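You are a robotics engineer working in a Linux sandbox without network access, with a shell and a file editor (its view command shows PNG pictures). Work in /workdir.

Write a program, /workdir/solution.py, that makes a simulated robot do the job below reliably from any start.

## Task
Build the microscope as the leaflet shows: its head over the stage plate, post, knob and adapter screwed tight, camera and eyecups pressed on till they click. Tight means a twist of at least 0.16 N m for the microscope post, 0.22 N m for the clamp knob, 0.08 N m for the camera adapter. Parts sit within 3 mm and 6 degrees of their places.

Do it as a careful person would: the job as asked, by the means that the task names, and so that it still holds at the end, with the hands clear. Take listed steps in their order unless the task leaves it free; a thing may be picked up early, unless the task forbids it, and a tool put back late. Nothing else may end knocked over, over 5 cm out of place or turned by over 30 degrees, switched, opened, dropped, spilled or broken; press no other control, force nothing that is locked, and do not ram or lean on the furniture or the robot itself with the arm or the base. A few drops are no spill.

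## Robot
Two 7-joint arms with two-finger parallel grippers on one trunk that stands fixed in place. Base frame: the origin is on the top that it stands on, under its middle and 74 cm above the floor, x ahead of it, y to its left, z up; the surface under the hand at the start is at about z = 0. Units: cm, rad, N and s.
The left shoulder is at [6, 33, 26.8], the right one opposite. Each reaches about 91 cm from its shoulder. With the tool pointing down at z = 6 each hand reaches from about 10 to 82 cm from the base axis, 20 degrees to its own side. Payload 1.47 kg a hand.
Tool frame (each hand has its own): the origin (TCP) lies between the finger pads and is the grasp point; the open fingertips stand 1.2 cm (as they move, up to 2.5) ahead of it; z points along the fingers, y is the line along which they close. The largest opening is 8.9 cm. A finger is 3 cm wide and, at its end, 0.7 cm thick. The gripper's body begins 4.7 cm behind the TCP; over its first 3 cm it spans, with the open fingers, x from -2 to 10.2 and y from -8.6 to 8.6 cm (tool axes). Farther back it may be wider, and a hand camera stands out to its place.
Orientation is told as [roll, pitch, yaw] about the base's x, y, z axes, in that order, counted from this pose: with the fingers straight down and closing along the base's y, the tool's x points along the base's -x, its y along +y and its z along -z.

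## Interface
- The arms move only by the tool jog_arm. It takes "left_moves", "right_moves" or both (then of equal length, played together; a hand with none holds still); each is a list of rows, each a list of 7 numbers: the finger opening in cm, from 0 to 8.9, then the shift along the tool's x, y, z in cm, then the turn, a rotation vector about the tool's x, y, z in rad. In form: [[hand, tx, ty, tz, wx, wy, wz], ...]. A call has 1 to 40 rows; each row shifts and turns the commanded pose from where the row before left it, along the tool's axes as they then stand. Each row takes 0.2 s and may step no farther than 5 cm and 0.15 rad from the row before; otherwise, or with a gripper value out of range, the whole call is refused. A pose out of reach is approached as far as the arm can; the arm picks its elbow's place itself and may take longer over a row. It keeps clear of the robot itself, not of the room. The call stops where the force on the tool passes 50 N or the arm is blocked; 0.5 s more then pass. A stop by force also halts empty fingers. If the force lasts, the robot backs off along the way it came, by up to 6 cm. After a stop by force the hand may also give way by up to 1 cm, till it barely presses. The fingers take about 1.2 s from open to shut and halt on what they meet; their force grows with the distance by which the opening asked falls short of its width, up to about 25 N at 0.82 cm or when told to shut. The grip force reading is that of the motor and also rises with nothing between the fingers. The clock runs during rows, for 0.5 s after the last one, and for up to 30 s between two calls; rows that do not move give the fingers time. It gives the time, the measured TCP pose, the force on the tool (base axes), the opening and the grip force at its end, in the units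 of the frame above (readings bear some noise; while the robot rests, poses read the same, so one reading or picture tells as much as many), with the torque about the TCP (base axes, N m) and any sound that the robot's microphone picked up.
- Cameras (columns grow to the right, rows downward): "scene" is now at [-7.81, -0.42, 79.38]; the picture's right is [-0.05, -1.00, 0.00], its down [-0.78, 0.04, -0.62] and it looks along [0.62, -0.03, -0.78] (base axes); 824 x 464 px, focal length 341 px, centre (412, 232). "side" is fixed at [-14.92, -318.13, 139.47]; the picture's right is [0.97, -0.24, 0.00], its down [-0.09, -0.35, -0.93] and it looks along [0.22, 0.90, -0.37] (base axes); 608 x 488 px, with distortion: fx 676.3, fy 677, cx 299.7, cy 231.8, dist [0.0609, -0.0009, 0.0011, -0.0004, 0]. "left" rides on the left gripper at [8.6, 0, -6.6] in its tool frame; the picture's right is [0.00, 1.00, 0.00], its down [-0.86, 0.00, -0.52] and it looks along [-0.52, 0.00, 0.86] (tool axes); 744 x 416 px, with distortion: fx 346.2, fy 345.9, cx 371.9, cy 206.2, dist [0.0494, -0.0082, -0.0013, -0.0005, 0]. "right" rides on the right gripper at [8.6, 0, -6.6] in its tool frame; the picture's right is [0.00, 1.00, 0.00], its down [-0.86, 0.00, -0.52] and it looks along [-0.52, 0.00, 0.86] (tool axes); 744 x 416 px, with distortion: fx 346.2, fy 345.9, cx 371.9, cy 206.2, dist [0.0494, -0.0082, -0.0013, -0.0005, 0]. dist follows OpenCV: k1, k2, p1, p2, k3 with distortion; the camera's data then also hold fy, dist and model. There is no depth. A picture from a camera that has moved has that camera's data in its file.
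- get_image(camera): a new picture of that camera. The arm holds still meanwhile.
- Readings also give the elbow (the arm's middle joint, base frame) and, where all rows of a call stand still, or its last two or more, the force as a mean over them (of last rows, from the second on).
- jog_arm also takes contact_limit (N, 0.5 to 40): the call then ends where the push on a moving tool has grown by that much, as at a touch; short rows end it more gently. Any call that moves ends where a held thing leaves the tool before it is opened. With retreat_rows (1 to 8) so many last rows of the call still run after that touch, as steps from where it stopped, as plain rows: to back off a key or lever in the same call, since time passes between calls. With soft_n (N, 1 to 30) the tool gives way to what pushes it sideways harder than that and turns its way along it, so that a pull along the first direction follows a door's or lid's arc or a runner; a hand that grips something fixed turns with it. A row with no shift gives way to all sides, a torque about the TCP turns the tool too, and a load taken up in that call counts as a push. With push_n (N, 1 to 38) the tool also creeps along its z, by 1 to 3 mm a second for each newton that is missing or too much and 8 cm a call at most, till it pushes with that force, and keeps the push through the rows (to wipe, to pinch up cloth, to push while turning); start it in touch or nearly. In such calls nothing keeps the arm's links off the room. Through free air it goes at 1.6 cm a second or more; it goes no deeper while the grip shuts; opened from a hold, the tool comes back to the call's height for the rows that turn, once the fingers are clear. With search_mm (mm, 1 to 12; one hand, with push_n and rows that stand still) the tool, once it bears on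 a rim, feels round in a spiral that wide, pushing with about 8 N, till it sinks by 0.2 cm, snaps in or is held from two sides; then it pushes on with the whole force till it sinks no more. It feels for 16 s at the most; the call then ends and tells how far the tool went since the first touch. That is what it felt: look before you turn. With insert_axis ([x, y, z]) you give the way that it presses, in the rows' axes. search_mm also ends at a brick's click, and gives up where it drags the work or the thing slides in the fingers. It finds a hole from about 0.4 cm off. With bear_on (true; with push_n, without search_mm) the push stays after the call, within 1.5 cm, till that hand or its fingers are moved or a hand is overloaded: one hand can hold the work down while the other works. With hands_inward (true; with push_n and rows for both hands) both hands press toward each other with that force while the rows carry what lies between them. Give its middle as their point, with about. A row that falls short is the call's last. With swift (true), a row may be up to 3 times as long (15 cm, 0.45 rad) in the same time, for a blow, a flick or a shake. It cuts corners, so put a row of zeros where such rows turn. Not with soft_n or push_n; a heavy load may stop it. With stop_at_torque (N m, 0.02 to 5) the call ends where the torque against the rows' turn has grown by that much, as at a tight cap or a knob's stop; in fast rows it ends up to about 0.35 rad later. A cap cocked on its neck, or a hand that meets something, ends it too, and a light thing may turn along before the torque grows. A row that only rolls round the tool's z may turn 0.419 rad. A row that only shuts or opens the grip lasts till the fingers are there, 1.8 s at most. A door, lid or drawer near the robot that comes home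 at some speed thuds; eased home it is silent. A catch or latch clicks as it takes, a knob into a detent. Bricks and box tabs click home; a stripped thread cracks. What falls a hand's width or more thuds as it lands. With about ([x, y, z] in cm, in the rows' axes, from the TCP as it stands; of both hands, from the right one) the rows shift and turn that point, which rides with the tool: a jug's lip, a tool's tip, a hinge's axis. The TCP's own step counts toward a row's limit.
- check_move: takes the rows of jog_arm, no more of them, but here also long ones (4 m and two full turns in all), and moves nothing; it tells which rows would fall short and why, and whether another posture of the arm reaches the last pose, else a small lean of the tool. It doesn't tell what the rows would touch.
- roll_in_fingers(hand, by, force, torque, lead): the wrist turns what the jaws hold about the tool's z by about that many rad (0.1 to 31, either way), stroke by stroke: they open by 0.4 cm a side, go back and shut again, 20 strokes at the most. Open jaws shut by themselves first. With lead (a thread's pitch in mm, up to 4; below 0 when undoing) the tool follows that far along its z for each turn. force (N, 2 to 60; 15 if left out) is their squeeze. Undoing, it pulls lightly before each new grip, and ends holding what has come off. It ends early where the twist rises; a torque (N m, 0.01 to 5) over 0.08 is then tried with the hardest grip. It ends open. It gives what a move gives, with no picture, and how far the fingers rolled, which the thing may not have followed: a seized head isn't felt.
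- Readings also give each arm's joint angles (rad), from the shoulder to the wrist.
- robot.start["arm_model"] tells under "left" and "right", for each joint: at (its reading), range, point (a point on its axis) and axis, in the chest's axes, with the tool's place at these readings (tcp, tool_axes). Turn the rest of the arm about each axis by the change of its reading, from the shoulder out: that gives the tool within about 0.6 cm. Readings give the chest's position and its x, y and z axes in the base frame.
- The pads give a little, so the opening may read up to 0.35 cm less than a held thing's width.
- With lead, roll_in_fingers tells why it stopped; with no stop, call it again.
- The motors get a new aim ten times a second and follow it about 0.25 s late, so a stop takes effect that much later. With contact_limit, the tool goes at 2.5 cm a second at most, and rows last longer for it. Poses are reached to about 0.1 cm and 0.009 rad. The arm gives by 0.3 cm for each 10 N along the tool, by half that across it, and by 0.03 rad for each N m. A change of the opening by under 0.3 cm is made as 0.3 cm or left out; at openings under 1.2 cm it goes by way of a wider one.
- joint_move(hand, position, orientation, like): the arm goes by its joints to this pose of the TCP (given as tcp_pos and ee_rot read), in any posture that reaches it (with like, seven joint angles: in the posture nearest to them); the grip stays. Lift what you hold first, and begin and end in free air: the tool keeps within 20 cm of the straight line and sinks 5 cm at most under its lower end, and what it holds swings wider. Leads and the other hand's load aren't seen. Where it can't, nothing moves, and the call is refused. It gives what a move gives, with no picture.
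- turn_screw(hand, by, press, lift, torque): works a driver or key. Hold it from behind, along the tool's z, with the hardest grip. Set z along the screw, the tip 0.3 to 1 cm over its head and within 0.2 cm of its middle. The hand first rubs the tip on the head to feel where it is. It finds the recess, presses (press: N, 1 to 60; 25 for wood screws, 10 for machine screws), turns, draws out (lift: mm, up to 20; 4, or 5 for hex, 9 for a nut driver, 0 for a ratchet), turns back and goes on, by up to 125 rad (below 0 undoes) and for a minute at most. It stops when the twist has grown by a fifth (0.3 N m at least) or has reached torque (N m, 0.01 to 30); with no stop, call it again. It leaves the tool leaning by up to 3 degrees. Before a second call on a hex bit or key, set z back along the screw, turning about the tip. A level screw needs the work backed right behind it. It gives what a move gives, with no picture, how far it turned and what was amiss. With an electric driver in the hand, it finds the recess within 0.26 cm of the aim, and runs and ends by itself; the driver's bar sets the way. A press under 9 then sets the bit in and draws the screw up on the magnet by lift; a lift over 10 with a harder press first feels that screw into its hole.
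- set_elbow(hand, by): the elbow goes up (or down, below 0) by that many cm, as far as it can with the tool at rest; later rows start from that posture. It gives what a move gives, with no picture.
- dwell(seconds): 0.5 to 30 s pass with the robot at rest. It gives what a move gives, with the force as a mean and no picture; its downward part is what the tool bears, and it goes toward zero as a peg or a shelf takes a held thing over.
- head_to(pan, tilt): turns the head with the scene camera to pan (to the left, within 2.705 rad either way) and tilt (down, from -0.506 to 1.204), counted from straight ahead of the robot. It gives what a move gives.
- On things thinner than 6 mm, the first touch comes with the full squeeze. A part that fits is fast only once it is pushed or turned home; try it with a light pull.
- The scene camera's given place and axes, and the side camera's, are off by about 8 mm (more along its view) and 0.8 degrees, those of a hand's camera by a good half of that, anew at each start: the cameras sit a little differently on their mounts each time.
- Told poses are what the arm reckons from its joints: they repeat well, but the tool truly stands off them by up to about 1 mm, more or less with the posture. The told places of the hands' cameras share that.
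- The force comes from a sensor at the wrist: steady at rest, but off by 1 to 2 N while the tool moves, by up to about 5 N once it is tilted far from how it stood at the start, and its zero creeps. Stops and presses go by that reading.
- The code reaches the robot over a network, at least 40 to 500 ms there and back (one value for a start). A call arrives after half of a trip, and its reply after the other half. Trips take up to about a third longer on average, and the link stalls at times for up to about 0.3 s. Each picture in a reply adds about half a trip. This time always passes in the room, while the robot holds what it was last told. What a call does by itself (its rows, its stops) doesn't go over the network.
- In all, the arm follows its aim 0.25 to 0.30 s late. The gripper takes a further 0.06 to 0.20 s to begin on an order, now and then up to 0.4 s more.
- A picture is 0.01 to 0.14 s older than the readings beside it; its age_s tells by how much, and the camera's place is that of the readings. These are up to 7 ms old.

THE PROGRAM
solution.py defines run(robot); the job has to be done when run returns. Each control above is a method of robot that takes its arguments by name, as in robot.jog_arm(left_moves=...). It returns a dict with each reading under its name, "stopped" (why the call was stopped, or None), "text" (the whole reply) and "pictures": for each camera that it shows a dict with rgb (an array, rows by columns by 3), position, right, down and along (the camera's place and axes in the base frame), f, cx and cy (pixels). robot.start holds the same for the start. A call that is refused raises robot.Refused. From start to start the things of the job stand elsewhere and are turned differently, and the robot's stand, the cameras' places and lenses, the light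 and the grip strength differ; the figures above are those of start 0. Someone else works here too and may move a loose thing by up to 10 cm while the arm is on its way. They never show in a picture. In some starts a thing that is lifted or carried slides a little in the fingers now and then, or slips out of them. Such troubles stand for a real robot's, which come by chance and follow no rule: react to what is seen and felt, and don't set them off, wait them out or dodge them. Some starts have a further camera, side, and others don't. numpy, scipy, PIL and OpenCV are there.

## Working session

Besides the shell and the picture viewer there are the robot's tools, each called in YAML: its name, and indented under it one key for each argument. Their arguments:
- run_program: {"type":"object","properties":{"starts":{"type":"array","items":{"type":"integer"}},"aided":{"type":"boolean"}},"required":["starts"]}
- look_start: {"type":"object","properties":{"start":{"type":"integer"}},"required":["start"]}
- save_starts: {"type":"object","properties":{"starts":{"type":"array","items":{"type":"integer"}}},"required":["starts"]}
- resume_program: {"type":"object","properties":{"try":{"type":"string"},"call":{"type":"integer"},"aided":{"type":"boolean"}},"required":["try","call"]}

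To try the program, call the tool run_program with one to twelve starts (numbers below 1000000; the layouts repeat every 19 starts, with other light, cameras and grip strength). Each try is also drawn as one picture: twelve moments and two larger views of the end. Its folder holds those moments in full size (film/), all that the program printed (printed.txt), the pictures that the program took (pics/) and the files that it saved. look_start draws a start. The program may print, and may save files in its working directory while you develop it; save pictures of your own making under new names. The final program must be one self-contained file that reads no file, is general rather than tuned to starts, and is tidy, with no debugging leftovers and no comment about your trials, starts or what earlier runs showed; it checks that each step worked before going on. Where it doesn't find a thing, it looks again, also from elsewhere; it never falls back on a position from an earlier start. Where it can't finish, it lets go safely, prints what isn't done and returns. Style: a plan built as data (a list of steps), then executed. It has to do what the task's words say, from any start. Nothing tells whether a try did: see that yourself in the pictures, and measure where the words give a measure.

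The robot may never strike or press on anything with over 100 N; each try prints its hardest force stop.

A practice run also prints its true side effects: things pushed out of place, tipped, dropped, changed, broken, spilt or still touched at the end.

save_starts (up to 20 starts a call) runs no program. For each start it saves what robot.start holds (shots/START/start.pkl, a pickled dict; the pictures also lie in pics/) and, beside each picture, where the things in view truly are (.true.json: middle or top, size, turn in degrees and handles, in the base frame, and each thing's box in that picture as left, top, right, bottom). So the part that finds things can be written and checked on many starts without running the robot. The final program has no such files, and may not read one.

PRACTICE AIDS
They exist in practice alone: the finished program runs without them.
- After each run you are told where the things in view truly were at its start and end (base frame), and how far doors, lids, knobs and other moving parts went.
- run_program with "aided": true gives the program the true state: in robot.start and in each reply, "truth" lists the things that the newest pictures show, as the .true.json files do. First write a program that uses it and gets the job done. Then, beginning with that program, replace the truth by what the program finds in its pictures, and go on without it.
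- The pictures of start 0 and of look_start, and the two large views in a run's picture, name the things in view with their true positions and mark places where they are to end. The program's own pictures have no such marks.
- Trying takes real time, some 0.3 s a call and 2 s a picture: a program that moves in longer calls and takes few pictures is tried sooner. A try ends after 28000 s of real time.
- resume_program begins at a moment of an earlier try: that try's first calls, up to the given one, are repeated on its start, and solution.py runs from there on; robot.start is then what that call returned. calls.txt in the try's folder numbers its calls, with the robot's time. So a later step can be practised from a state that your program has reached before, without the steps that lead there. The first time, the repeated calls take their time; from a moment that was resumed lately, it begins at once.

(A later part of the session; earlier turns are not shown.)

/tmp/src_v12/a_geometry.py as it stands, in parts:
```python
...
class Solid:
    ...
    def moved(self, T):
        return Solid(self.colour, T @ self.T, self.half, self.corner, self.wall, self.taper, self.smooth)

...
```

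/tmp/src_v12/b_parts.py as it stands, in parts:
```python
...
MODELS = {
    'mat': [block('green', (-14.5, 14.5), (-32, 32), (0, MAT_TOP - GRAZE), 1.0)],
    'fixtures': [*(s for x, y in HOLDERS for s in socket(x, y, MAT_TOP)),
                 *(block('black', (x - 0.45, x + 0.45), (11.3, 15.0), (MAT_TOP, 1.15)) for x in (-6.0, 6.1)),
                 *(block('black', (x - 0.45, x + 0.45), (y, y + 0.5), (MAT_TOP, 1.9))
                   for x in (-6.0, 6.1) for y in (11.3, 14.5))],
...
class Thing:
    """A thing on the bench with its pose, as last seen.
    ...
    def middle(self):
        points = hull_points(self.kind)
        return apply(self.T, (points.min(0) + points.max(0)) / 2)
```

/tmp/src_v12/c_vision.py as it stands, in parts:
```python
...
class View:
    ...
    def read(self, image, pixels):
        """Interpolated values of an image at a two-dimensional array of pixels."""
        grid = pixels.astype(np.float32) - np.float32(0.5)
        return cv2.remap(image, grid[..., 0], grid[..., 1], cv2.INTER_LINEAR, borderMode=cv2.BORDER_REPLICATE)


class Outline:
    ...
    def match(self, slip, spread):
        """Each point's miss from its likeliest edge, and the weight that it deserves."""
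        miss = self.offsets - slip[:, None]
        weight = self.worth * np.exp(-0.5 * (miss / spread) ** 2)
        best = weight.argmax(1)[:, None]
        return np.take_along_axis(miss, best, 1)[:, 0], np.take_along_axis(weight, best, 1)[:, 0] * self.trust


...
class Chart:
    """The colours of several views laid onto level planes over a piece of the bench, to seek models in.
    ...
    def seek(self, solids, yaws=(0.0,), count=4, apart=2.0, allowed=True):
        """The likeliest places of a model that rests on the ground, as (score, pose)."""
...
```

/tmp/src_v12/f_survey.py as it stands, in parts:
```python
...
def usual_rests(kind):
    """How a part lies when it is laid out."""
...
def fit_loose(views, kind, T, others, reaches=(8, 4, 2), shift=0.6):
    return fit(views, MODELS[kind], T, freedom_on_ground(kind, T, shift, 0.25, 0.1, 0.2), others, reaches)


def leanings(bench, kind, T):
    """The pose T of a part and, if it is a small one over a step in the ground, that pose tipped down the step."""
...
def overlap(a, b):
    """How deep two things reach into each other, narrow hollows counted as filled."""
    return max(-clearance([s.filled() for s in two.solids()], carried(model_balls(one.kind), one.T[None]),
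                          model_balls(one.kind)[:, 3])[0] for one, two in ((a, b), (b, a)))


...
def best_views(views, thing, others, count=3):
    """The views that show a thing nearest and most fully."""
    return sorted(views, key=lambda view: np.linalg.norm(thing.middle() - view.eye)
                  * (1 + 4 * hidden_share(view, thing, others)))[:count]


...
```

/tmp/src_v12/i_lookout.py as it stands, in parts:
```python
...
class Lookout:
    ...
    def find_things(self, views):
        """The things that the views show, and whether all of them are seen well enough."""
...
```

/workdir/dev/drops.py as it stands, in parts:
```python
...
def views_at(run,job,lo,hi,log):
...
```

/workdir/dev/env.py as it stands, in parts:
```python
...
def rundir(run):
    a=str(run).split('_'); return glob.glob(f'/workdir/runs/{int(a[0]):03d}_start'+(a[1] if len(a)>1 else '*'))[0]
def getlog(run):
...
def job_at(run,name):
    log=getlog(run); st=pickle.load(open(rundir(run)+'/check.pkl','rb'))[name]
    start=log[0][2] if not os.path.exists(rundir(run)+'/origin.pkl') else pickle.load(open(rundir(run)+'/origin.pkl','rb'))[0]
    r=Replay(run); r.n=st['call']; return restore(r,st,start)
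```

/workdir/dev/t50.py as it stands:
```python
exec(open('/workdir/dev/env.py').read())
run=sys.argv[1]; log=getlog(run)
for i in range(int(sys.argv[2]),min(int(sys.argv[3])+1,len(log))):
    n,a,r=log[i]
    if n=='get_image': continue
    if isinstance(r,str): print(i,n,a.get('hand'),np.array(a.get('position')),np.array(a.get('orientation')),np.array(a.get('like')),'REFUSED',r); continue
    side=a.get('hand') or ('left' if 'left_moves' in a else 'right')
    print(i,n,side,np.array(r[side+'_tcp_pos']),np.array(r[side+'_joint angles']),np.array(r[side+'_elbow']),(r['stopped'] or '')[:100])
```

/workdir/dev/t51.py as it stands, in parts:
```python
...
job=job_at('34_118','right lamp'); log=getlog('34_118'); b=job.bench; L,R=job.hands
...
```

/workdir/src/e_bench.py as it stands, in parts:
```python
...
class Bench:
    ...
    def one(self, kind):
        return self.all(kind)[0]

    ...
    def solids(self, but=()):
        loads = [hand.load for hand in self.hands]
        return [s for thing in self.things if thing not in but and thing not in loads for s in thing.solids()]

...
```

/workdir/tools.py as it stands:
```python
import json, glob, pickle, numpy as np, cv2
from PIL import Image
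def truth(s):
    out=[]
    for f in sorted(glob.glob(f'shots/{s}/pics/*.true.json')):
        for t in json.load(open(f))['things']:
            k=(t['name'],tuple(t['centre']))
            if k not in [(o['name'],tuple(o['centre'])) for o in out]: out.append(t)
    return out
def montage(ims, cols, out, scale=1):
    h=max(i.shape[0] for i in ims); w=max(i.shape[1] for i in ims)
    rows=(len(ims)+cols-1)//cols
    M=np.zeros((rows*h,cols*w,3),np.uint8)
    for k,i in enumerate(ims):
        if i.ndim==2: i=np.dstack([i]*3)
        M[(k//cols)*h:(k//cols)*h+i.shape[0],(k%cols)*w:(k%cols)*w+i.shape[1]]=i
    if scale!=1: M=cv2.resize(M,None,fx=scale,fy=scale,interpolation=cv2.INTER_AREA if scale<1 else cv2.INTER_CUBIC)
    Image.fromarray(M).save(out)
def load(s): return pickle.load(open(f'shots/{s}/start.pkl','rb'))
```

View /tmp/m.png

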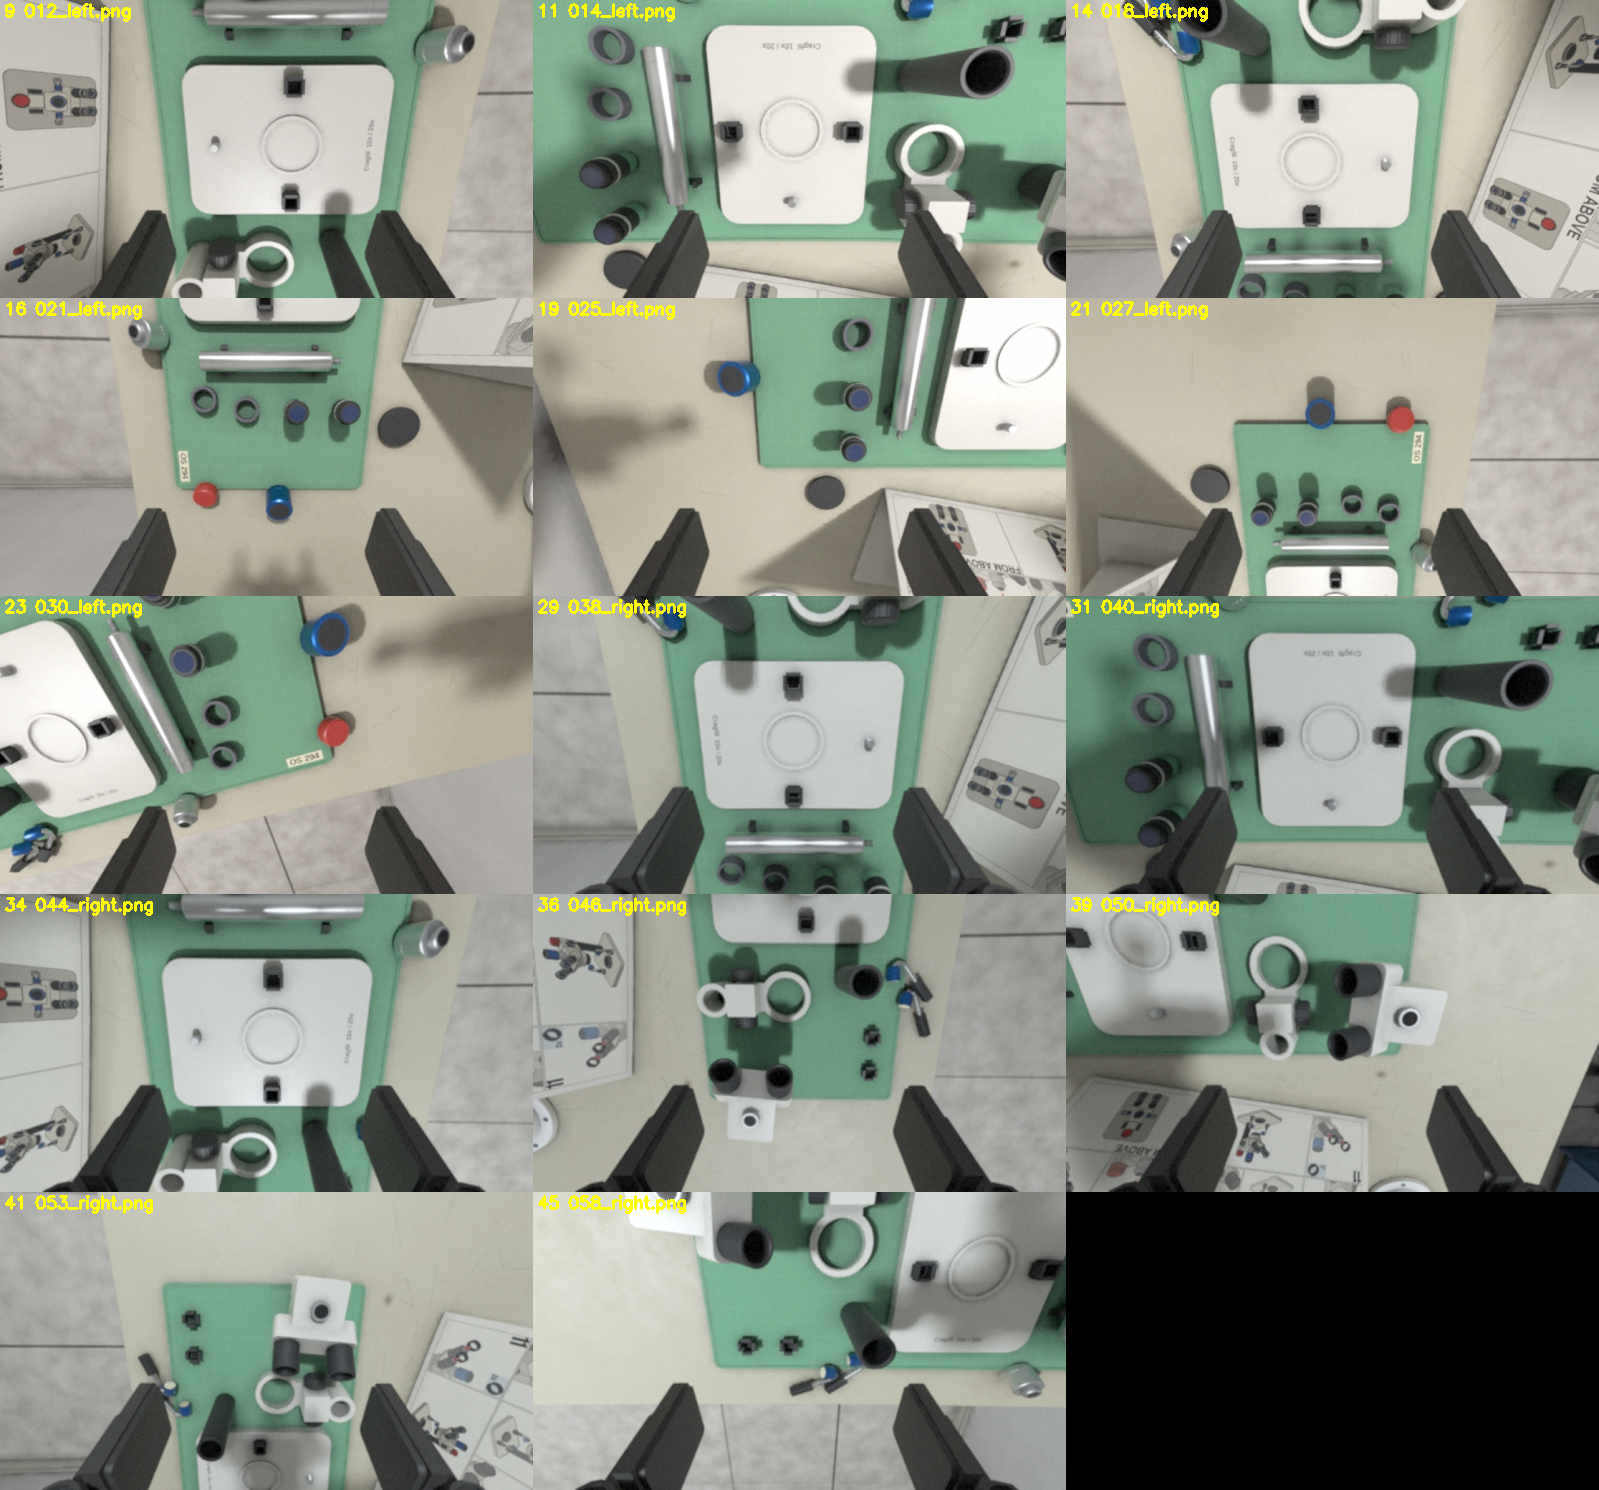

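```bash
cd /workdir && cat src/c_vision.py
```

```text
# ---------------------------------------------------------------- vision

COLOURS = ('black', 'white', 'blue', 'red', 'metal', 'slate', 'green')
BLACK, WHITE, BLUE, METAL, SLATE = map(COLOURS.index, ('black', 'white', 'blue', 'metal', 'slate'))
TAKEN_FOR = {METAL: (WHITE, SLATE), WHITE: (METAL,), SLATE: (BLACK, METAL), BLACK: (SLATE,)}  # colours that look alike


def ramp(value, low, high):
    return np.clip((value - low) / (high - low), 0, 1)


class View:
    """One picture with its camera, whose told pose `bias` and `mount` correct; `white` is how it reads white."""

    def __init__(self, picture, mount=np.eye(4), white=(180.0, 180.0, 180.0), bias=0.0):
        u, _, v = np.linalg.svd(np.array([picture['right'], picture['down'], picture['along']], float).T)
        self.told = pose(np.add(picture['position'], bias), u @ v)
        self.focal = np.array([picture['f'], picture.get('fy', picture['f'])], float)
        self.centre = np.array([picture['cx'], picture['cy']], float)
        self.distortion = np.array(picture.get('dist', [0.0] * 5), float)
        self.raw = np.asarray(picture['rgb'])[..., :3]
        self.size = np.array(self.raw.shape[1::-1])
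        self.tool, self.screens = None, []
        self.set_mount(mount)
        self.set_white(white)

    def set_mount(self, mount):
        self.T = self.told @ mount
        self.eye = self.T[:3, 3]

    def set_white(self, white):
        self.rgb = cv2.GaussianBlur(self.raw.astype(np.float32), (0, 0), 0.6) / np.float32(white)
        r, g, b = cv2.split(cv2.GaussianBlur(self.rgb, (0, 0), 0.7))
        light = (r + g + b) / 3
        green = ramp((g - np.maximum(r, b)) / (g + 0.1), 0.07, 0.17)
        blue = ramp((b - np.maximum(r, g)) / (b + 0.1), 0.10, 0.22)
        red = ramp((r - np.maximum(g, b)) / (r + 0.1), 0.2, 0.35)
        grey = (1 - green) * (1 - blue) * (1 - red)
        sand = ramp((r + g - 2 * b) / (r + g + 0.2), 0.035, 0.07)
        black = grey * (1 - ramp(light, 0.33, 0.48)) * (1 - sand * ramp(light, 0.15, 0.3))
        white = grey * ramp(light, 0.25, 0.45) * (1 - sand)
        metal = ramp(light, 0.1, 0.25) * (1 - blue) * (1 - red) * (1 - 0.7 * green) * (1 - 0.7 * sand)
        slate = grey * (1 - ramp(light, 0.5, 0.68)) * (1 - sand * ramp(light, 0.15, 0.3))
        self.colour = np.stack([black, white, blue, red, metal, slate, green])

    def project(self, points, T=None):
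        p = apply(inverse(self.T if T is None else T), points)
        depth = np.maximum(p[..., 2], 1e-3)
        x, y = np.clip(p[..., 0] / depth, -1.6, 1.6), np.clip(p[..., 1] / depth, -1.6, 1.6)
        k1, k2, p1, p2, k3 = self.distortion
        rr = x * x + y * y
        gain = 1 + rr * (k1 + rr * (k2 + rr * k3))
        bent = [x * gain + 2 * p1 * x * y + p2 * (rr + 2 * x * x), y * gain + p1 * (rr + 2 * y * y) + 2 * p2 * x * y]
        return np.stack(bent, -1) * self.focal + self.centre

    def rays(self, pixels):
        K = np.array([[self.focal[0], 0, self.centre[0]], [0, self.focal[1], self.centre[1]], [0, 0, 1]])
        flat = cv2.undistortPoints(np.asarray(pixels, float).reshape(-1, 1, 2), K, self.distortion).reshape(-1, 2)
        return unit(np.c_[flat, np.ones(len(flat))]) @ self.T[:3, :3].T

    def render(self, solids):
        """The index of the solid that each pixel shows (-1 for none), worked out coarsely."""
        u, v = np.meshgrid(np.arange(2, self.size[0], 4), np.arange(2, self.size[1], 4))
        index = first_hit(solids, self.eye, self.rays(np.stack([u, v], -1)))[2].reshape(u.shape)
        return cv2.resize(index.astype(np.int16), tuple(self.size), interpolation=cv2.INTER_NEAREST)

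    def unexplained(self, solids):
        """Each colour's share, faded where one of the solids accounts for it."""
        due = np.array([COLOURS.index(s.colour) for s in solids] + [-1])[self.render(solids)]
        explained = [np.isin(due, (colour, *TAKEN_FOR.get(colour, ()))) for colour in range(len(COLOURS))]
        return self.colour * (1 - 0.75 * np.float32(explained))

    def inside(self, pixels, margin=3):
        return ((pixels > margin) & (pixels < self.size - 1 - margin)).all(-1)

    def read(self, image, pixels):
        """Interpolated values of an image at a two-dimensional array of pixels."""
        grid = pixels.astype(np.float32) - np.float32(0.5)
        return cv2.remap(image, grid[..., 0], grid[..., 1], cv2.INTER_LINEAR, borderMode=cv2.BORDER_REPLICATE)


class Outline:
    """The edges of a model at pose T that one view can see, with the colour due on each side (-1: background)."""

    def __init__(self, view, solids, T, others=(), pitch=3.0):
        self.view = view
        eye = apply(inverse(T), view.eye)
        pixel = np.linalg.norm(eye) / view.focal[0]
        found = [s.edges(eye, pitch * pixel) for s in solids]
        points, along = (np.vstack([f[k] for f in found]) for k in (0, 1))
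        owner = np.concatenate([np.full(len(f[0]), i) for i, f in enumerate(found)])
        depth, rays = np.linalg.norm(points - eye, axis=1), unit(points - eye)
        across = unit(np.cross(rays, along))
        keep = view.inside(view.project(apply(T, points))) & (np.abs((rays * along).sum(1)) < 0.97)
        colours = np.array([COLOURS.index(s.colour) for s in solids] + [-1])
        screens = [s.moved(inverse(T)) for s in [*view.screens, *others]]
        sides = []
        for sign in (-1, 1):
            sides.append(first_hit(solids, eye, unit(rays + sign * across * 0.7 / view.focal[0])))
            keep &= first_hit(screens, eye, unit(rays + sign * across * 3.0 / view.focal[0]))[0] > depth - 0.3
        (t0, n0, i0), (t1, n1, i1) = sides
        keep &= np.maximum(t0, t1) > depth - 0.1
        keep &= (i0 == owner) | (i1 == owner)
        same = colours[i0] == colours[i1]
        keep &= ~same | ((n0 * n1).sum(1) < 0.8) & ~np.array([s.smooth for s in solids])[owner]
        self.points, self.across, self.owner = points[keep], across[keep], owner[keep]
        self.sides = np.c_[colours[i0], colours[i1]][keep]
        self.trust = np.where(same, 0.4, 1.0)[keep]

    def locate(self, T, camera=None):
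        """The edge points' pixels and the unit normals there."""
        at = self.view.project(apply(T, self.points), camera)
        return at, unit(self.view.project(apply(T, self.points + 0.01 * self.across), camera) - at)

    def profile(self, T, reach):
        """Steps along each normal, the contrast there, and how well an edge there suits the model (0 to 1)."""
        view = self.view
        self.at, self.normal = self.locate(T)
        steps = np.arange(-reach - 2, reach + 2.1, 0.5)
        line = self.at[:, None] + steps[:, None] * self.normal[:, None]
        sideways = (self.normal[:, ::-1] * [1, -1])[:, None]
        rgb = sum(view.read(view.rgb, line + k * sideways) for k in (-1, 0, 1)) / 3
        rise = rgb[:, 6:-2] - rgb[:, 2:-6]
        contrast = np.sqrt((rise ** 2).mean(-1))
        light = np.minimum(rgb[:, 8:].mean(-1), rgb[:, :-8].mean(-1))
        suits = 1 - np.exp(-np.maximum(contrast - 0.008, 0) / (0.025 + 0.07 * light))
        shares = {c: view.read(view.colour[c], line) for c in np.unique(self.sides) if c >= 0}
        for side, (own, other) in enumerate(((slice(None, -8), slice(8, None)), (slice(8, None), slice(None, -8)))):
            for c, share in shares.items():
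                rows = self.sides[:, side] == c
                suits[rows] *= 0.2 + 0.8 * share[rows, own]
                rows &= self.sides[:, 1 - side] != c
                if c == BLACK:
                    suits[rows] *= np.where(rise[rows].mean(-1) * (1 - 2 * side) > 0, 1.0, 0.2)
                if c != METAL:
                    suits[rows] *= 1 - 0.6 * share[rows, other]
        return steps[4:-4], contrast, suits

    def search(self, T, reach):
        """Finds up to three likely edges within `reach` pixels of each point."""
        steps, contrast, suits = self.profile(T, reach + 0.5)
        before, middle, after = contrast[:, :-2], contrast[:, 1:-1], contrast[:, 2:]
        worth = np.where((middle >= before) & (middle > after), suits[:, 1:-1], 0)
        offset = steps[1:-1] + 0.25 * (before - after) / np.minimum(before - 2 * middle + after, -1e-6)
        best = np.argsort(-worth, 1)[:, :3]
        self.offsets, self.worth = np.take_along_axis(offset, best, 1), np.take_along_axis(worth, best, 1)

    def slip(self, T, camera=None):
        """How far each point has moved along its normal since the search."""
        return ((self.view.project(apply(T, self.points), camera) - self.at) * self.normal).sum(1)

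    def match(self, slip, spread):
        """Each point's miss from its likeliest edge, and the weight that it deserves."""
        miss = self.offsets - slip[:, None]
        weight = self.worth * np.exp(-0.5 * (miss / spread) ** 2)
        best = weight.argmax(1)[:, None]
        return np.take_along_axis(miss, best, 1)[:, 0], np.take_along_axis(weight, best, 1)[:, 0] * self.trust


def nudged(T, by):
    """T shifted by by[:3] and turned by by[3:], in its own axes."""
    return T @ pose(by[:3], spin(by[3:]))


def settle(outlines, slips, spread, prior, values):
    """Improves parameters so that slips(parameters), a list with one array an outline, meets the found edges.

    `prior` holds the parameters' likely sizes.
    """
    base = np.concatenate(slips(values))
    jacobian = np.stack([np.concatenate(slips(values + 1e-4 * e)) - base for e in np.eye(len(values))], 1) / 1e-4
    for _ in range(5):
        miss, weight = map(np.concatenate, zip(*(o.match(s, spread) for o, s in zip(outlines, slips(values)))))
        weighted = jacobian.T * weight
        information = weighted @ jacobian + np.diag(1 / prior ** 2)
        values = values + np.linalg.solve(information, weighted @ miss - values / prior ** 2)
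    return values


def outlines_of(views, solids, T, others=()):
    return [o for o in (Outline(view, solids, T, others) for view in views) if len(o.points) >= 12]


def support(outlines, slips):
    """The share of the model's visible edges that lie on edges in the pictures; small solids count for more."""
    owner = np.concatenate([o.owner for o in outlines])
    matched = np.bincount(owner, np.concatenate([o.match(slip, 1.0)[1] for o, slip in zip(outlines, slips)]))
    due = np.bincount(owner, np.concatenate([o.trust for o in outlines]))
    return (matched / np.sqrt(due + 3)).sum() / (1 + (due / np.sqrt(due + 3)).sum())


def fit_linked(views, bodies, poses, count, reaches):
    """The `count` parameters for which bodies at poses(parameters) meet the edges in the views, and their support.

    A body is a list of solids with a list of the solids that may hide it. A parameter is likely to lie within 1.
    """
    values, strength = np.zeros(count), 0.0
    for reach in reaches:
        now = poses(values)
        found = {o: k for k, (solids, others) in enumerate(bodies) for o in outlines_of(views, solids, now[k], others)}
        if not found:
            return values, 0.0
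        for outline, k in found.items():
            outline.search(now[k], reach)

        def slips(guess):
            moved = poses(guess)
            return [outline.slip(moved[k]) for outline, k in found.items()]

        values = settle(found, slips, max(0.7, reach / 2.5), np.full(count, 0.5), values)
        strength = support(found, slips(values))
    return values, strength


def fit(views, solids, T, prior, others=(), reaches=(6, 3, 2)):
    """Moves a model from pose T until its edges meet those in the views.

    `prior` tells how far T may be off: along and about the axes of T, or as a 6 x n matrix whose columns are
    the motions that are free. Returns the pose and its support.
    """
    freedom = np.diag(prior) if np.ndim(prior) == 1 else np.asarray(prior)
    values, strength = fit_linked(views, [(solids, others)], lambda guess: [nudged(T, freedom @ guess)],
                                  freedom.shape[1], reaches)
    return nudged(T, freedom @ values), strength


class Chart:
    """The colours of several views laid onto level planes over a piece of the bench, to seek models in.

    The colours of the solids that are `known` are faded.
    """

    def __init__(self, views, low, high, cell=0.25, ground=None, known=()):
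        self.views, self.cell, self.colours = views, cell, {view: view.unexplained(known) for view in views}
        self.grid = np.stack(np.meshgrid(*(np.arange(a, b, cell) for a, b in zip(low, high)), indexing='ij'), -1)
        self.ground = np.broadcast_to(ground(self.grid) if ground else 0.0, self.grid.shape[:2])
        self.masks = [cv2.erode(np.float32(view.render(view.screens) < 0), np.ones((9, 9))) for view in views]
        self.levels = {}

    def level(self, z):
        """Each colour's share at height z over the ground; where no view sees, all are zero."""
        if z not in self.levels:
            points = np.dstack([self.grid, self.ground + z])
            total, count = np.zeros((len(COLOURS), *self.ground.shape), np.float32), 0.05
            for view, mask in zip(self.views, self.masks):
                pixels = view.project(points)
                sharpness = (25 / np.linalg.norm(points - view.eye, axis=-1)) ** 3
                weight = (view.inside(pixels) * view.read(mask, pixels) * sharpness).astype(np.float32)
                total += np.stack([view.read(share, pixels) for share in self.colours[view]]) * weight
                count = count + weight
            self.levels[z] = total / count
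        return self.levels[z]

    def probes(self, solids):
        """Points on a model's top with their colours, and points around it that should lack them."""
        corners = np.vstack([s.T[:3, 3] + sign * np.abs(s.T[:3, :3]) @ s.half for s in solids for sign in (-1, 1)])
        low, high = corners.min(0)[:2], corners.max(0)[:2]
        pitch = max(0.22, math.sqrt(np.prod(high - low)) / 16)
        flat = np.stack(np.meshgrid(*(np.arange(a - 3 * pitch, b + 3 * pitch, pitch) for a, b in zip(low, high))), -1)
        flat = flat.reshape(-1, 2)
        depth, _, index = first_hit(solids, 1e4 * Z, unit(np.c_[flat, np.full(len(flat), -1e4)]))
        on = index >= 0
        apart = np.linalg.norm(flat[:, None] - flat[on], axis=-1)
        nearest = np.flatnonzero(on)[apart.argmin(1)]
        around = (apart.min(1) > 1.3 * pitch) & (apart.min(1) < 3.1 * pitch)
        colours = np.array([COLOURS.index(s.colour) for s in solids])[index[nearest]]
        weights = np.where(on, 1 / np.sqrt(np.bincount(index[on]) + 1)[index[nearest]], 0)
        weights = weights / weights.sum() - 0.6 * around / around.sum()
        used = weights != 0
        return flat[used], np.round(2 * (1e4 - depth[nearest]))[used] / 2, colours[used], weights[used]

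    def seek(self, solids, yaws=(0.0,), count=4, apart=2.0, allowed=True):
        """The likeliest places of a model that rests on the ground, as (score, pose)."""
        flat, heights, colours, weights = self.probes(solids)
        pad = int(np.linalg.norm(flat, axis=1).max() / self.cell) + 2
        rows, columns = self.ground.shape
        padded = {key: np.pad(self.level(key[0])[key[1]], pad) for key in set(zip(heights, colours))}
        best, best_yaw = np.full((rows, columns), -1.0), np.zeros((rows, columns))
        for yaw in yaws:
            score = np.zeros((rows, columns), np.float32)
            cells = np.round(flat @ spin(Z * yaw)[:2, :2].T / self.cell).astype(int) + pad
            for (i, j), z, colour, weight in zip(cells, heights, colours, weights):
                score += np.float32(weight) * padded[z, colour][i:i + rows, j:j + columns]
            best_yaw[score > best] = yaw
            best = np.maximum(best, score)
        best, found = np.where(allowed, best, -1), []
        for _ in range(count):
            cell = np.unravel_index(best.argmax(), best.shape)
            found.append((best[cell], pose((*self.grid[cell], self.ground[cell]), spin(Z * best_yaw[cell]))))
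            best[np.linalg.norm(self.grid - self.grid[cell], axis=-1) < apart] = -1
        return found
```

```bash
cd /workdir && cat dev/drops.py | head -30; cat > dev/t68.py <<'E'
from drops import *
import env,time
run=sys.argv[1]
log=getlog(run); job=job_at(run,'stage plate'); b=job.bench; end=pickle.load(open(rundir(run)+'/check.pkl','rb'))['stage plate']['call']
views=views_at(run,job,0,end,log); things=b.things; b.things=things[:2]; mat=b.one('mat').T
chart=Chart(views,mat[:2,3]+(-30,-42),mat[:2,3]+(25,50),0.25,b.ground)
for kind in sys.argv[2:]:
    known=[t for t in things[1:] if t.kind not in('adapter','eyecup')]; others=[s for t in known for s in t.solids()]
    rest=usual_rests(kind)[0]
    for score,T in chart.seek([s.moved(rest) for s in MODELS[kind]],[0.0],24):
        th=Thing(kind,T@rest); ov=max((overlap(th,o),o.kind) for o in known)
        line=f'{kind} {score:.2f} {T[:2,3]} overlap {ov[0]:.1f} {ov[1]}'
        if ov[0]<0.8:
            vs=best_views(views,th,others)
            line+=' '+str([round(float(fit_loose(vs,kind,s,others,(6,3,2))[1]),2) for s in leanings(b,kind,th.T)])
        print(line)
E
python3 dev/t68.py 51_163 adapter eyecup
```

```text
from env import *
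def views_at(run,job,lo,hi,log):
    out=[]
    for n in range(lo+1,hi+1):
        if log[n][0]=='get_image' and log[n][1]['camera']!='scene':
            class R:
                Refused=Replay.Refused
                def get_image(s,camera): return log[n][2]
            h=job.hands[log[n][1]['camera']=='right']; h.robot=R(); out.append(h.look())
    return out
def drops(runs):
    for run in runs:
        ck=pickle.load(open(rundir(run)+'/check.pkl','rb')); log=getlog(run)
        for name,st in ck.items():
            if 'truth' in st and st['truth']['centre'][2]>-1 and 'near' in st:
                yield run,name,st,log
def load_drop(run,name,st,log):
    job=job_at(run,name); th=job.bench.things[st['index']]
    far=views_at(run,job,st['call'],st['far'],log); near=views_at(run,job,st['far'],st['near'],log)
    c=min((t for t in log[st['near']][2]['truth'] if t['name']==st['truth']['name']),key=lambda t:np.linalg.norm(np.subtract(t['centre'],st['truth']['centre'])),default=st['truth'])
    return job,th,far,near,c
def crop(v,c,r,size=200):
    p=v.project(np.array(c,float)); k=r*v.focal[0]/np.linalg.norm(c-v.eye)
    M=np.array([[size/2/k,0,size/2-p[0]*size/2/k],[0,size/2/k,size/2-p[1]*size/2/k]])
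    return cv2.warpAffine((255*(v.raw/255.)**0.6).astype(np.uint8),M,(size,size),flags=cv2.INTER_CUBIC),M
if __name__=='__main__':
    ims=[]
    for run,name,st,log in drops(sys.argv[1].split(',')):
        if len(sys.argv)>2 and f'{run[-2:]}.{name[4:]}' not in sys.argv[2].split(','): continue
        job,th,far,near,c=load_drop(run,name,st,log)
adapter 0.47 [67.49 11.98] overlap -3.0 stage plate [0.25, 0.36, 0.35]
adapter 0.42 [34.49 23.23] overlap 0.9 stage plate
adapter 0.41 [32.74 24.73] overlap 0.8 stage plate [0.09]
adapter 0.39 [ 66.99 -13.02] overlap 1.7 lamp
adapter 0.36 [22.99 -8.77] overlap -1.8 leaflet [0.0]
adapter 0.35 [50.49 35.98] overlap 1.7 camera
adapter 0.35 [34.74 25.23] overlap 0.9 stage plate
adapter 0.35 [ 57.49 -11.02] overlap 1.8 sleeve
adapter 0.35 [ 22.99 -23.77] overlap 0.5 leaflet [0.09]
adapter 0.34 [31.99  6.48] overlap 0.5 leaflet [0.18]
adapter 0.34 [ 44.99 -16.27] overlap 1.1 focus arm
adapter 0.33 [ 49.24 -25.52] overlap -0.3 head [0.02]
adapter 0.33 [60.49 18.98] overlap -1.0 post [0.16]
adapter 0.32 [22.99 16.98] overlap -3.0 stage plate [0.02]
adapter 0.32 [ 74.74 -38.52] overlap -3.0 stage plate [0.03]
adapter 0.32 [ 42.99 -11.02] overlap 1.2 focus arm
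adapter 0.32 [45.49 14.98] overlap 1.5 post
adapter 0.32 [58.74 14.73] overlap 1.4 post
adapter 0.31 [42.74 21.48] overlap 1.5 eyepiece
adapter 0.31 [22.74 10.48] overlap -3.0 stage plate [0.07]
adapter 0.31 [ 65.24 -11.77] overlap 1.1 lamp
adapter 0.31 [ 72.49 -38.52] overlap -3.0 stage plate [0.04]
adapter 0.31 [72.24 50.23] overlap -3.0 stage plate [0.04]
adapter 0.30 [22.74  7.23] overlap -3.0 stage plate [0.0]
eyecup 0.73 [54.74 21.48] overlap -3.0 stage plate [0.3]
eyecup 0.70 [60.49 19.98] overlap -2.0 post [0.39]
eyecup 0.52 [ 57.74 -11.02] overlap 0.8 sleeve
eyecup 0.50 [31.99 24.23] overlap 0.8 stage plate [0.15]
eyecup 0.49 [34.24 24.48] overlap 0.9 stage plate
eyecup 0.38 [68.24 11.98] overlap -3.0 stage plate [0.17, 0.18, 0.19]
eyecup 0.37 [ 67.24 -13.27] overlap 1.0 lamp
eyecup 0.36 [52.74  9.23] overlap 0.9 base
eyecup 0.35 [ 43.74 -11.27] overlap 1.4 focus arm
eyecup 0.33 [ 57.99 -13.02] overlap 1.5 sleeve
eyecup 0.33 [ 48.24 -24.77] overlap 0.1 head [0.01]
eyecup 0.32 [47.74 21.98] overlap 0.8 eyepiece [0.04]
eyecup 0.31 [44.99 15.73] overlap 1.1 post
eyecup 0.31 [57.24 -5.27] overlap 0.0 base [0.11, 0.13, 0.13]
eyecup 0.31 [ 43.74 -15.27] overlap 1.4 focus arm
eyecup 0.30 [29.99  6.98] overlap 0.4 leaflet [0.19]
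eyecup 0.30 [ 48.99 -15.27] overlap 0.9 focus arm
eyecup 0.30 [40.49 21.98] overlap 1.1 eyepiece
eyecup 0.30 [46.74 14.23] overlap 1.1 post
eyecup 0.30 [52.74 -4.02] overlap 0.9 base
eyecup 0.30 [24.49 -8.77] overlap -1.1 leaflet [0.0]
eyecup 0.30 [ 67.99 -17.77] overlap 1.0 lamp
eyecup 0.30 [27.99  7.23] overlap -0.8 leaflet [0.0]
eyecup 0.29 [ 22.49 -19.77] overlap -0.9 leaflet [0.0]
```

```bash
cd /workdir && cat > dev/t69.py <<'E'
from drops import *
import env,time
_seek=env.seek_part
def seek(bench,chart,kind,known,fallen):
    r=_seek(bench,chart,kind,known,fallen); print('   ',kind,'fallen' if fallen else 'laid',Thing(kind,r[1]).middle(),r[1][2,:3],'%.2f'%r[0]); return r
env.seek_part=seek; env.note=lambda *a:None
run=sys.argv[1]
log=getlog(run); job=job_at(run,'stage plate'); b=job.bench; end=pickle.load(open(rundir(run)+'/check.pkl','rb'))['stage plate']['call']
views=views_at(run,job,0,end,log); b.things=b.things[:2]; job.lookout.find_things(views)
E
python3 dev/t69.py 51_163
python3 - <<'E'
import glob,re,collections,numpy as np
S=collections.defaultdict(list); C=collections.defaultdict(list)
for f in sorted(glob.glob('/workdir/runs/*/notes.txt')):
    n=int(f.split('/')[-2][:3])
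    if n<29: continue
    L=open(f).read().split('\n')
    for i,l in enumerate(L):
        m=re.match(r'\[\d+\] found (.*?) \[.*\] ([\d.]+)$',l)
        if m: S[m[1]].append((float(m[2]),f.split('/')[-2]))
        m=re.match(r'\[\d+\] refit (.*?) \[.*\] ([\d.]+)$',l)
        if m and ' leg ' in L[i-1]: C[m[1]].append((float(m[2]),f.split('/')[-2][:3]+'_'+f.split('start')[1].split('/')[0],l.split()[0]))
for k in S:
    s=np.array([x[0] for x in S[k]]); c=np.array([x[0] for x in C[k]])
    print(f'{k:12s} survey n={len(s)}',np.percentile(s,[0,5,25,50]).round(2),f'close n={len(c)}',np.percentile(c,[0,2,5,25,50]).round(2),[x for x in sorted(C[k]) if x[0]<0.35][:12])
E
```

```text
    head laid [ 45.48 -25.34   6.66] [0.01 0.   1.  ] 0.56
    focus arm laid [ 45.97 -13.46   3.78] [-0. -0.  1.] 0.48
    sleeve laid [ 57.69 -11.16   5.85] [0.   0.01 1.  ] 0.43
    post laid [51.22 15.16  2.36] [-1.  0.  0.] 0.45
    camera laid [49.98 35.61  2.29] [-0.   -0.22  0.98] 0.51
    knob laid [61.26 34.65  1.43] [-0.   -0.28  0.96] 0.62
    stage plate laid [32.45 24.32  0.38] [ 0.06 -0.    1.  ] 0.63
    eyepiece laid [47.92 21.51  3.18] [ 0.   -0.01  1.  ] 0.32
    eyepiece laid [41.49 21.58  3.23] [0.01 0.01 1.  ] 0.26
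    eyepiece fallen [41.36 21.51  3.24] [-0.09 -0.02  1.  ] 0.26
    adapter laid [67.14 11.97  2.22] [-0.34  0.01  0.94] 0.36
    lamp laid [ 66.3  -12.14   0.92] [0.07 0.99 0.09] 0.52
    lamp laid [ 67.3  -16.3    1.54] [0.36 0.93 0.05] 0.40
    lamp fallen [ 67.36 -16.26   1.82] [0.58 0.81 0.02] 0.45
    eyecup laid [60.65 20.05  1.46] [0.02 0.04 1.  ] 0.39
    eyecup laid [54.75 21.54  1.42] [0.1  0.05 0.99] 0.30
    eyecup fallen [ 67.96 -12.92   1.64] [-0.14 -0.82  0.56] 0.40
head         survey n=45 [0.5  0.53 0.57 0.6 ] close n=40 [0.09 0.37 0.45 0.52 0.57] [(0.09, '029_59', '[647]')]
focus arm    survey n=45 [0.44 0.47 0.55 0.56] close n=42 [0.02 0.04 0.37 0.44 0.46] [(0.02, '043_134', '[277]'), (0.05, '032_83', '[320]')]
sleeve       survey n=45 [0.26 0.31 0.39 0.49] close n=49 [0.01 0.01 0.02 0.54 0.57] [(0.01, '043_135', '[307]'), (0.01, '043_135', '[359]'), (0.02, '043_133', '[261]'), (0.02, '043_135', '[254]'), (0.05, '029_59', '[473]')]
post         survey n=45 [0.3  0.34 0.39 0.44] close n=83 [0.03 0.27 0.3  0.39 0.43] [(0.03, '051_155', '[288]'), (0.26, '032_82', '[181]'), (0.27, '044_141', '[249]'), (0.28, '031_75', '[209]'), (0.3, '051_155', '[261]'), (0.31, '044_139', '[211]'), (0.33, '031_75', '[236]'), (0.33, '044_139', '[222]'), (0.34, '029_59', '[439]'), (0.34, '032_84', '[224]')]
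camera       survey n=45 [0.37 0.48 0.54 0.58] close n=91 [0.02 0.05 0.05 0.05 0.45] [(0.02, '044_140', '[525]'), (0.03, '032_83', '[498]'), (0.05, '029_55', '[1012]'), (0.05, '029_55', '[1073]'), (0.05, '029_55', '[1134]'), (0.05, '029_55', '[1195]'), (0.05, '029_55', '[1256]'), (0.05, '029_55', '[1317]'), (0.05, '029_55', '[1378]'), (0.05, '029_55', '[1439]'), (0.05, '029_55', '[1500]'), (0.05, '029_55', '[1561]')]
knob         survey n=45 [0.48 0.57 0.63 0.71] close n=47 [0.01 0.01 0.59 0.64 0.68] [(0.01, '029_59', '[618]'), (0.01, '043_132', '[346]')]
stage plate  survey n=45 [0.4  0.54 0.61 0.67] close n=70 [0.01 0.21 0.52 0.57 0.64] [(0.01, '032_84', '[53]'), (0.02, '039_119', '[52]')]
eyepiece     survey n=90 [0.19 0.26 0.33 0.35] close n=97 [0.   0.01 0.36 0.42 0.47] [(0.0, '031_78', '[599]'), (0.0, '044_138', '[572]'), (0.01, '031_72', '[496]')]
adapter      survey n=45 [0.32 0.42 0.51 0.57] close n=47 [0.03 0.1  0.24 0.5  0.58] [(0.03, '044_140', '[494]'), (0.11, '051_148', '[453]'), (0.23, '051_163', '[521]'), (0.27, '051_163', '[532]'), (0.29, '051_163', '[517]'), (0.31, '051_163', '[536]')]
lamp         survey n=90 [0.33 0.39 0.47 0.56] close n=247 [0.01 0.01 0.05 0.51 0.59] [(0.01, '029_56', '[191]'), (0.01, '029_56', '[245]'), (0.01, '029_56', '[298]'), (0.01, '029_56', '[351]'), (0.01, '029_59', '[311]'), (0.01, '031_74', '[112]'), (0.03, '029_56', '[359]'), (0.05, '029_56', '[1018]'), (0.05, '029_56', '[1073]'), (0.05, '029_56', '[1128]'), (0.05, '029_56', '[1183]'), (0.05, '029_56', '[1238]')]
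eyecup       survey n=90 [0.3  0.33 0.4  0.43] close n=88 [0.   0.13 0.28 0.49 0.52] [(0.0, '039_118', '[560]'), (0.07, '051_163', '[193]'), (0.15, '030_55', '[203]'), (0.27, '030_55', '[290]'), (0.27, '030_55', '[301]'), (0.29, '030_55', '[295]')]
```

```bash
cd /workdir; grep -c "finds no way with" runs/0[34]*/notes.txt | grep -v ":0"; sed -n '17,48p' runs/051_start155/notes.txt | cut -c1-140; grep -B22 "TROUBLE" runs/051_start161/notes.txt | grep " leg "; grep -B12 -A8 TROUBLE runs/051_start168/notes.txt | cut -c1-140;  python3 dev/t50.py 51_148 54 57 | cut -c1-200; python3 dev/t50.py 51_155 90 95 | cut -c1-200; python3 dev/t50.py 51_161 177 185 | cut -c1-200
```

```text
runs/031_start78/notes.txt:1
runs/031_start79/notes.txt:1
runs/032_start81/notes.txt:1
runs/044_start138/notes.txt:1
[47] == stage plate t 80.00
[47] leg stage plate 2.47 right 0 0.00 [52.06  1.99  2.3 ] True
[56] refit stage plate [ 0.02  0.18 -0.08] up [ 0.01 -0.03  1.  ] 0.78
[56] leg stage plate 8.31 left 2 2.00 [57.2  30.54  0.7 ] False
[63] refit stage plate [-0.   -0.04  0.07] up [0.02 0.01 1.  ] 0.76
[63] leg stage plate 7.37 left 2 2.00 [57.2  30.54  0.7 ] False
[66] there stage plate [-0.01  0.03 -0.  ] 0.78
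[66] refit stage plate [-0.04  0.03 -0.05] up [ 0.02 -0.    1.  ] 0.80
[68] descent  [0.05 0.04 0.03] [-0.3  0.1  0.2]
[69] there stage plate [-0.01  0.04  0.05] 0.60
[70] width 5.77 5.80 [0.1 0.2 0.6] 26.9
[71] lifted None 5.77 [ 0.2  0.1 -0.1]
[72] load fits 0.67 [0.67 0.66 0.66 0.66 0.41]
[72] load stage plate [-0.01 -0.01 -0.01] [ 0. -0. -0.] sight 0.03 0.67
[75] load fits 0.65 [0.65 0.65 0.65 0.65 0.64]
[75] load stage plate [ 0. -0.  0.] [ 0. -0. -0.] sight 0.03 0.65
[78] put down [-0.05  0.06  0.07] [-0.7  0.2  2.4]
[80] leg stage plate 1.16 left 0 0.00 [52.06  1.99  2.3 ] True
[84] refit stage plate [ 0.02 -0.01 -0.04] up [ 0.01 -0.02  1.  ] 0.68
[84] leg stage plate 1.22 left 0 0.00 [52.06  1.99  2.3 ] True
[86] there stage plate [-0.02  0.05  0.01] 0.60
[86] refit stage plate [-0.02  0.04  0.  ] up [-0.01  0.01  1.  ] 0.65
[88] descent  [-0.02 -0.03  0.04] [-0.3  0.4  0.2]
[89] there stage plate [-0.04  0.04  0.05] 0.47
[90] width 5.77 5.80 [-0.2  0.2  0.2] 27.2
[91] lifted None 5.77 [ 0.1  0.4 -0.3]
[92] load fits 0.63 [0.63 0.63 0.63 0.62 0.62]
[92] load stage plate [-0.07 -0.01 -0.1 ] [ 0.01  0.   -0.  ] sight -0.06 0.63
[92] TROUBLE the left hand finds no way with the stage plate None ['', '']
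[95] load fits 0.62 [0.63 0.62 0.62 0.62 0.62]
[95] load stage plate [-0.    0.01 -0.  ] [0. 0. 0.] sight -0.07 0.62
[98] put down [ 0.12  0.03 -0.37] [0.2 0.7 0.7]
[163] leg lamp 3.59 right 6 0.00 [47.07 -4.5   2.38] True
[168] leg lamp 3.57 right 6 0.00 [47.07 -4.5   2.38] True
[208] search  it sank and bears again, or is held from two sides; the commanded pose is now the measured one [-0.06  0.01 -0.05] [0.9 1.8 0.
[209] eased  [-0.05  0.01 -0.05] [0.9 2.  0.3] 1.20 
[217] microscope [[ 0.1   0.07 -0.03 -0.09 -0.21  0.12]] 0.49
[217] seated right lamp [-0.12 -0.1   0.05] [-1.17  3.52 -2.25] 0.60
[217] == post t 392.70
[217] leg post 4.52 right 5 0.00 [ 58.94 -35.63   0.01] False
[222] refit post [-0.02 -0.   -0.17] up [-1. -0.  0.] 0.52
[222] leg post 4.59 right 5 0.00 [ 58.94 -35.63   0.01] False
[227] there post [0.03 0.08 0.09] 0.48
[227] refit post [-0.04  0.15 -0.18] up [1.   0.   0.01] 0.46
[229] descent  [-0.01  0.02  0.01] [ 0.1  1.5 -0.6]
[230] there post [ 0.01 -0.03  0.04] 0.15
[231] TROUBLE the fingers missed the post None ['', '']
[231] leg post 4.83 right 2 0.15 [ 48.44 -38.61   0.01] False
[235] refit post [ 0.02 -0.12  0.3 ] up [1.   0.   0.01] 0.47
[235] leg post 4.48 right 6 0.00 [ 48.44 -38.61   0.01] False
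[239] there post [ 0.09 -0.06  0.02] 0.38
[239] refit post [ 0.04 -0.06 -0.2 ] up [1.   0.   0.01] 0.44
[241] descent  [-0.05  0.05  0.01] [-0.2  1.5 -0.9]
[243] width 2.48 2.49 [ 1.   2.3 -1.1] 27.8
[244] lifted None 2.48 [ 0.3  1.8 -3. ]
55 joint_move left [38.05 36.   46.  ] [ 0.89 -0.57 -0.59  1.75 -0.32  1.86 -2.08] [ 0.6  44.3  53.81] 
56 jog_arm right [31.6  31.51 10.52] [ 1.08  0.93 -0.03  1.05  0.48  1.2   1.4 ] [18.72 -9.62 40.01] 
57 joint_move left [38.05 36.   46.  ] [ 0.89 -0.57 -0.59  1.75 -0.32  1.86 -2.08] [ 0.6  44.3  53.81] 
90 jog_arm left [57.16 30.64  2.95] [ 0.05  0.44 -0.    2.09  0.02  0.6   0.03] [23.2  32.18 51.1 ] 
91 jog_arm left [57.21 30.63  7.94] [ 0.05  0.34 -0.    2.07  0.01  0.72  0.03] [20.6  32.3  52.79] 
93 jog_arm left [57.2  30.63  7.91] [ 0.05  0.34 -0.    2.07  0.01  0.72  0.03] [20.6  32.3  52.71] 
94 joint_move left [57.29 30.49  8.43] [ 0.05  0.34 -0.    2.05  0.02  0.76  0.03] [20.68 32.3  52.72] 
177 jog_arm right [ 54.35 -34.79   3.17] [ 0.26  0.42 -0.51  2.28  1.46  0.84  0.68] [ 22.18 -31.41  51.69] 
178 jog_arm right [ 54.31 -34.82   8.14] [ 0.29  0.27 -0.55  2.31  1.31  0.82  0.83] [ 18.4  -32.11  53.79] 
180 jog_arm right [ 54.33 -34.84   8.14] [ 0.29  0.27 -0.55  2.31  1.31  0.82  0.82] [ 18.4  -32.11  53.79] 
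181 joint_move right [ 54.29 -34.84  34.16] [ 0.29 -0.22 -0.55  2.09  0.62  1.07  1.59] [  4.8  -36.18  56.4 ] 
182 joint_move right [ 42.82 -34.01  21.78] [ 0.34 -0.16 -0.55  2.22  0.27  1.31  0.75] [  6.71 -35.58  56.39] 
183 joint_move right [ 29.81 -38.34  16.43] [ 0.38 -0.08 -0.54  2.34 -0.08  1.57 -0.1 ] [  9.09 -34.7   56.39] 
184 joint_move right [ 29.82 -38.36   8.51] [ 0.36  0.11 -0.53  2.42 -0.01  1.32 -0.17] [ 14.11 -32.8   55.38] 
```

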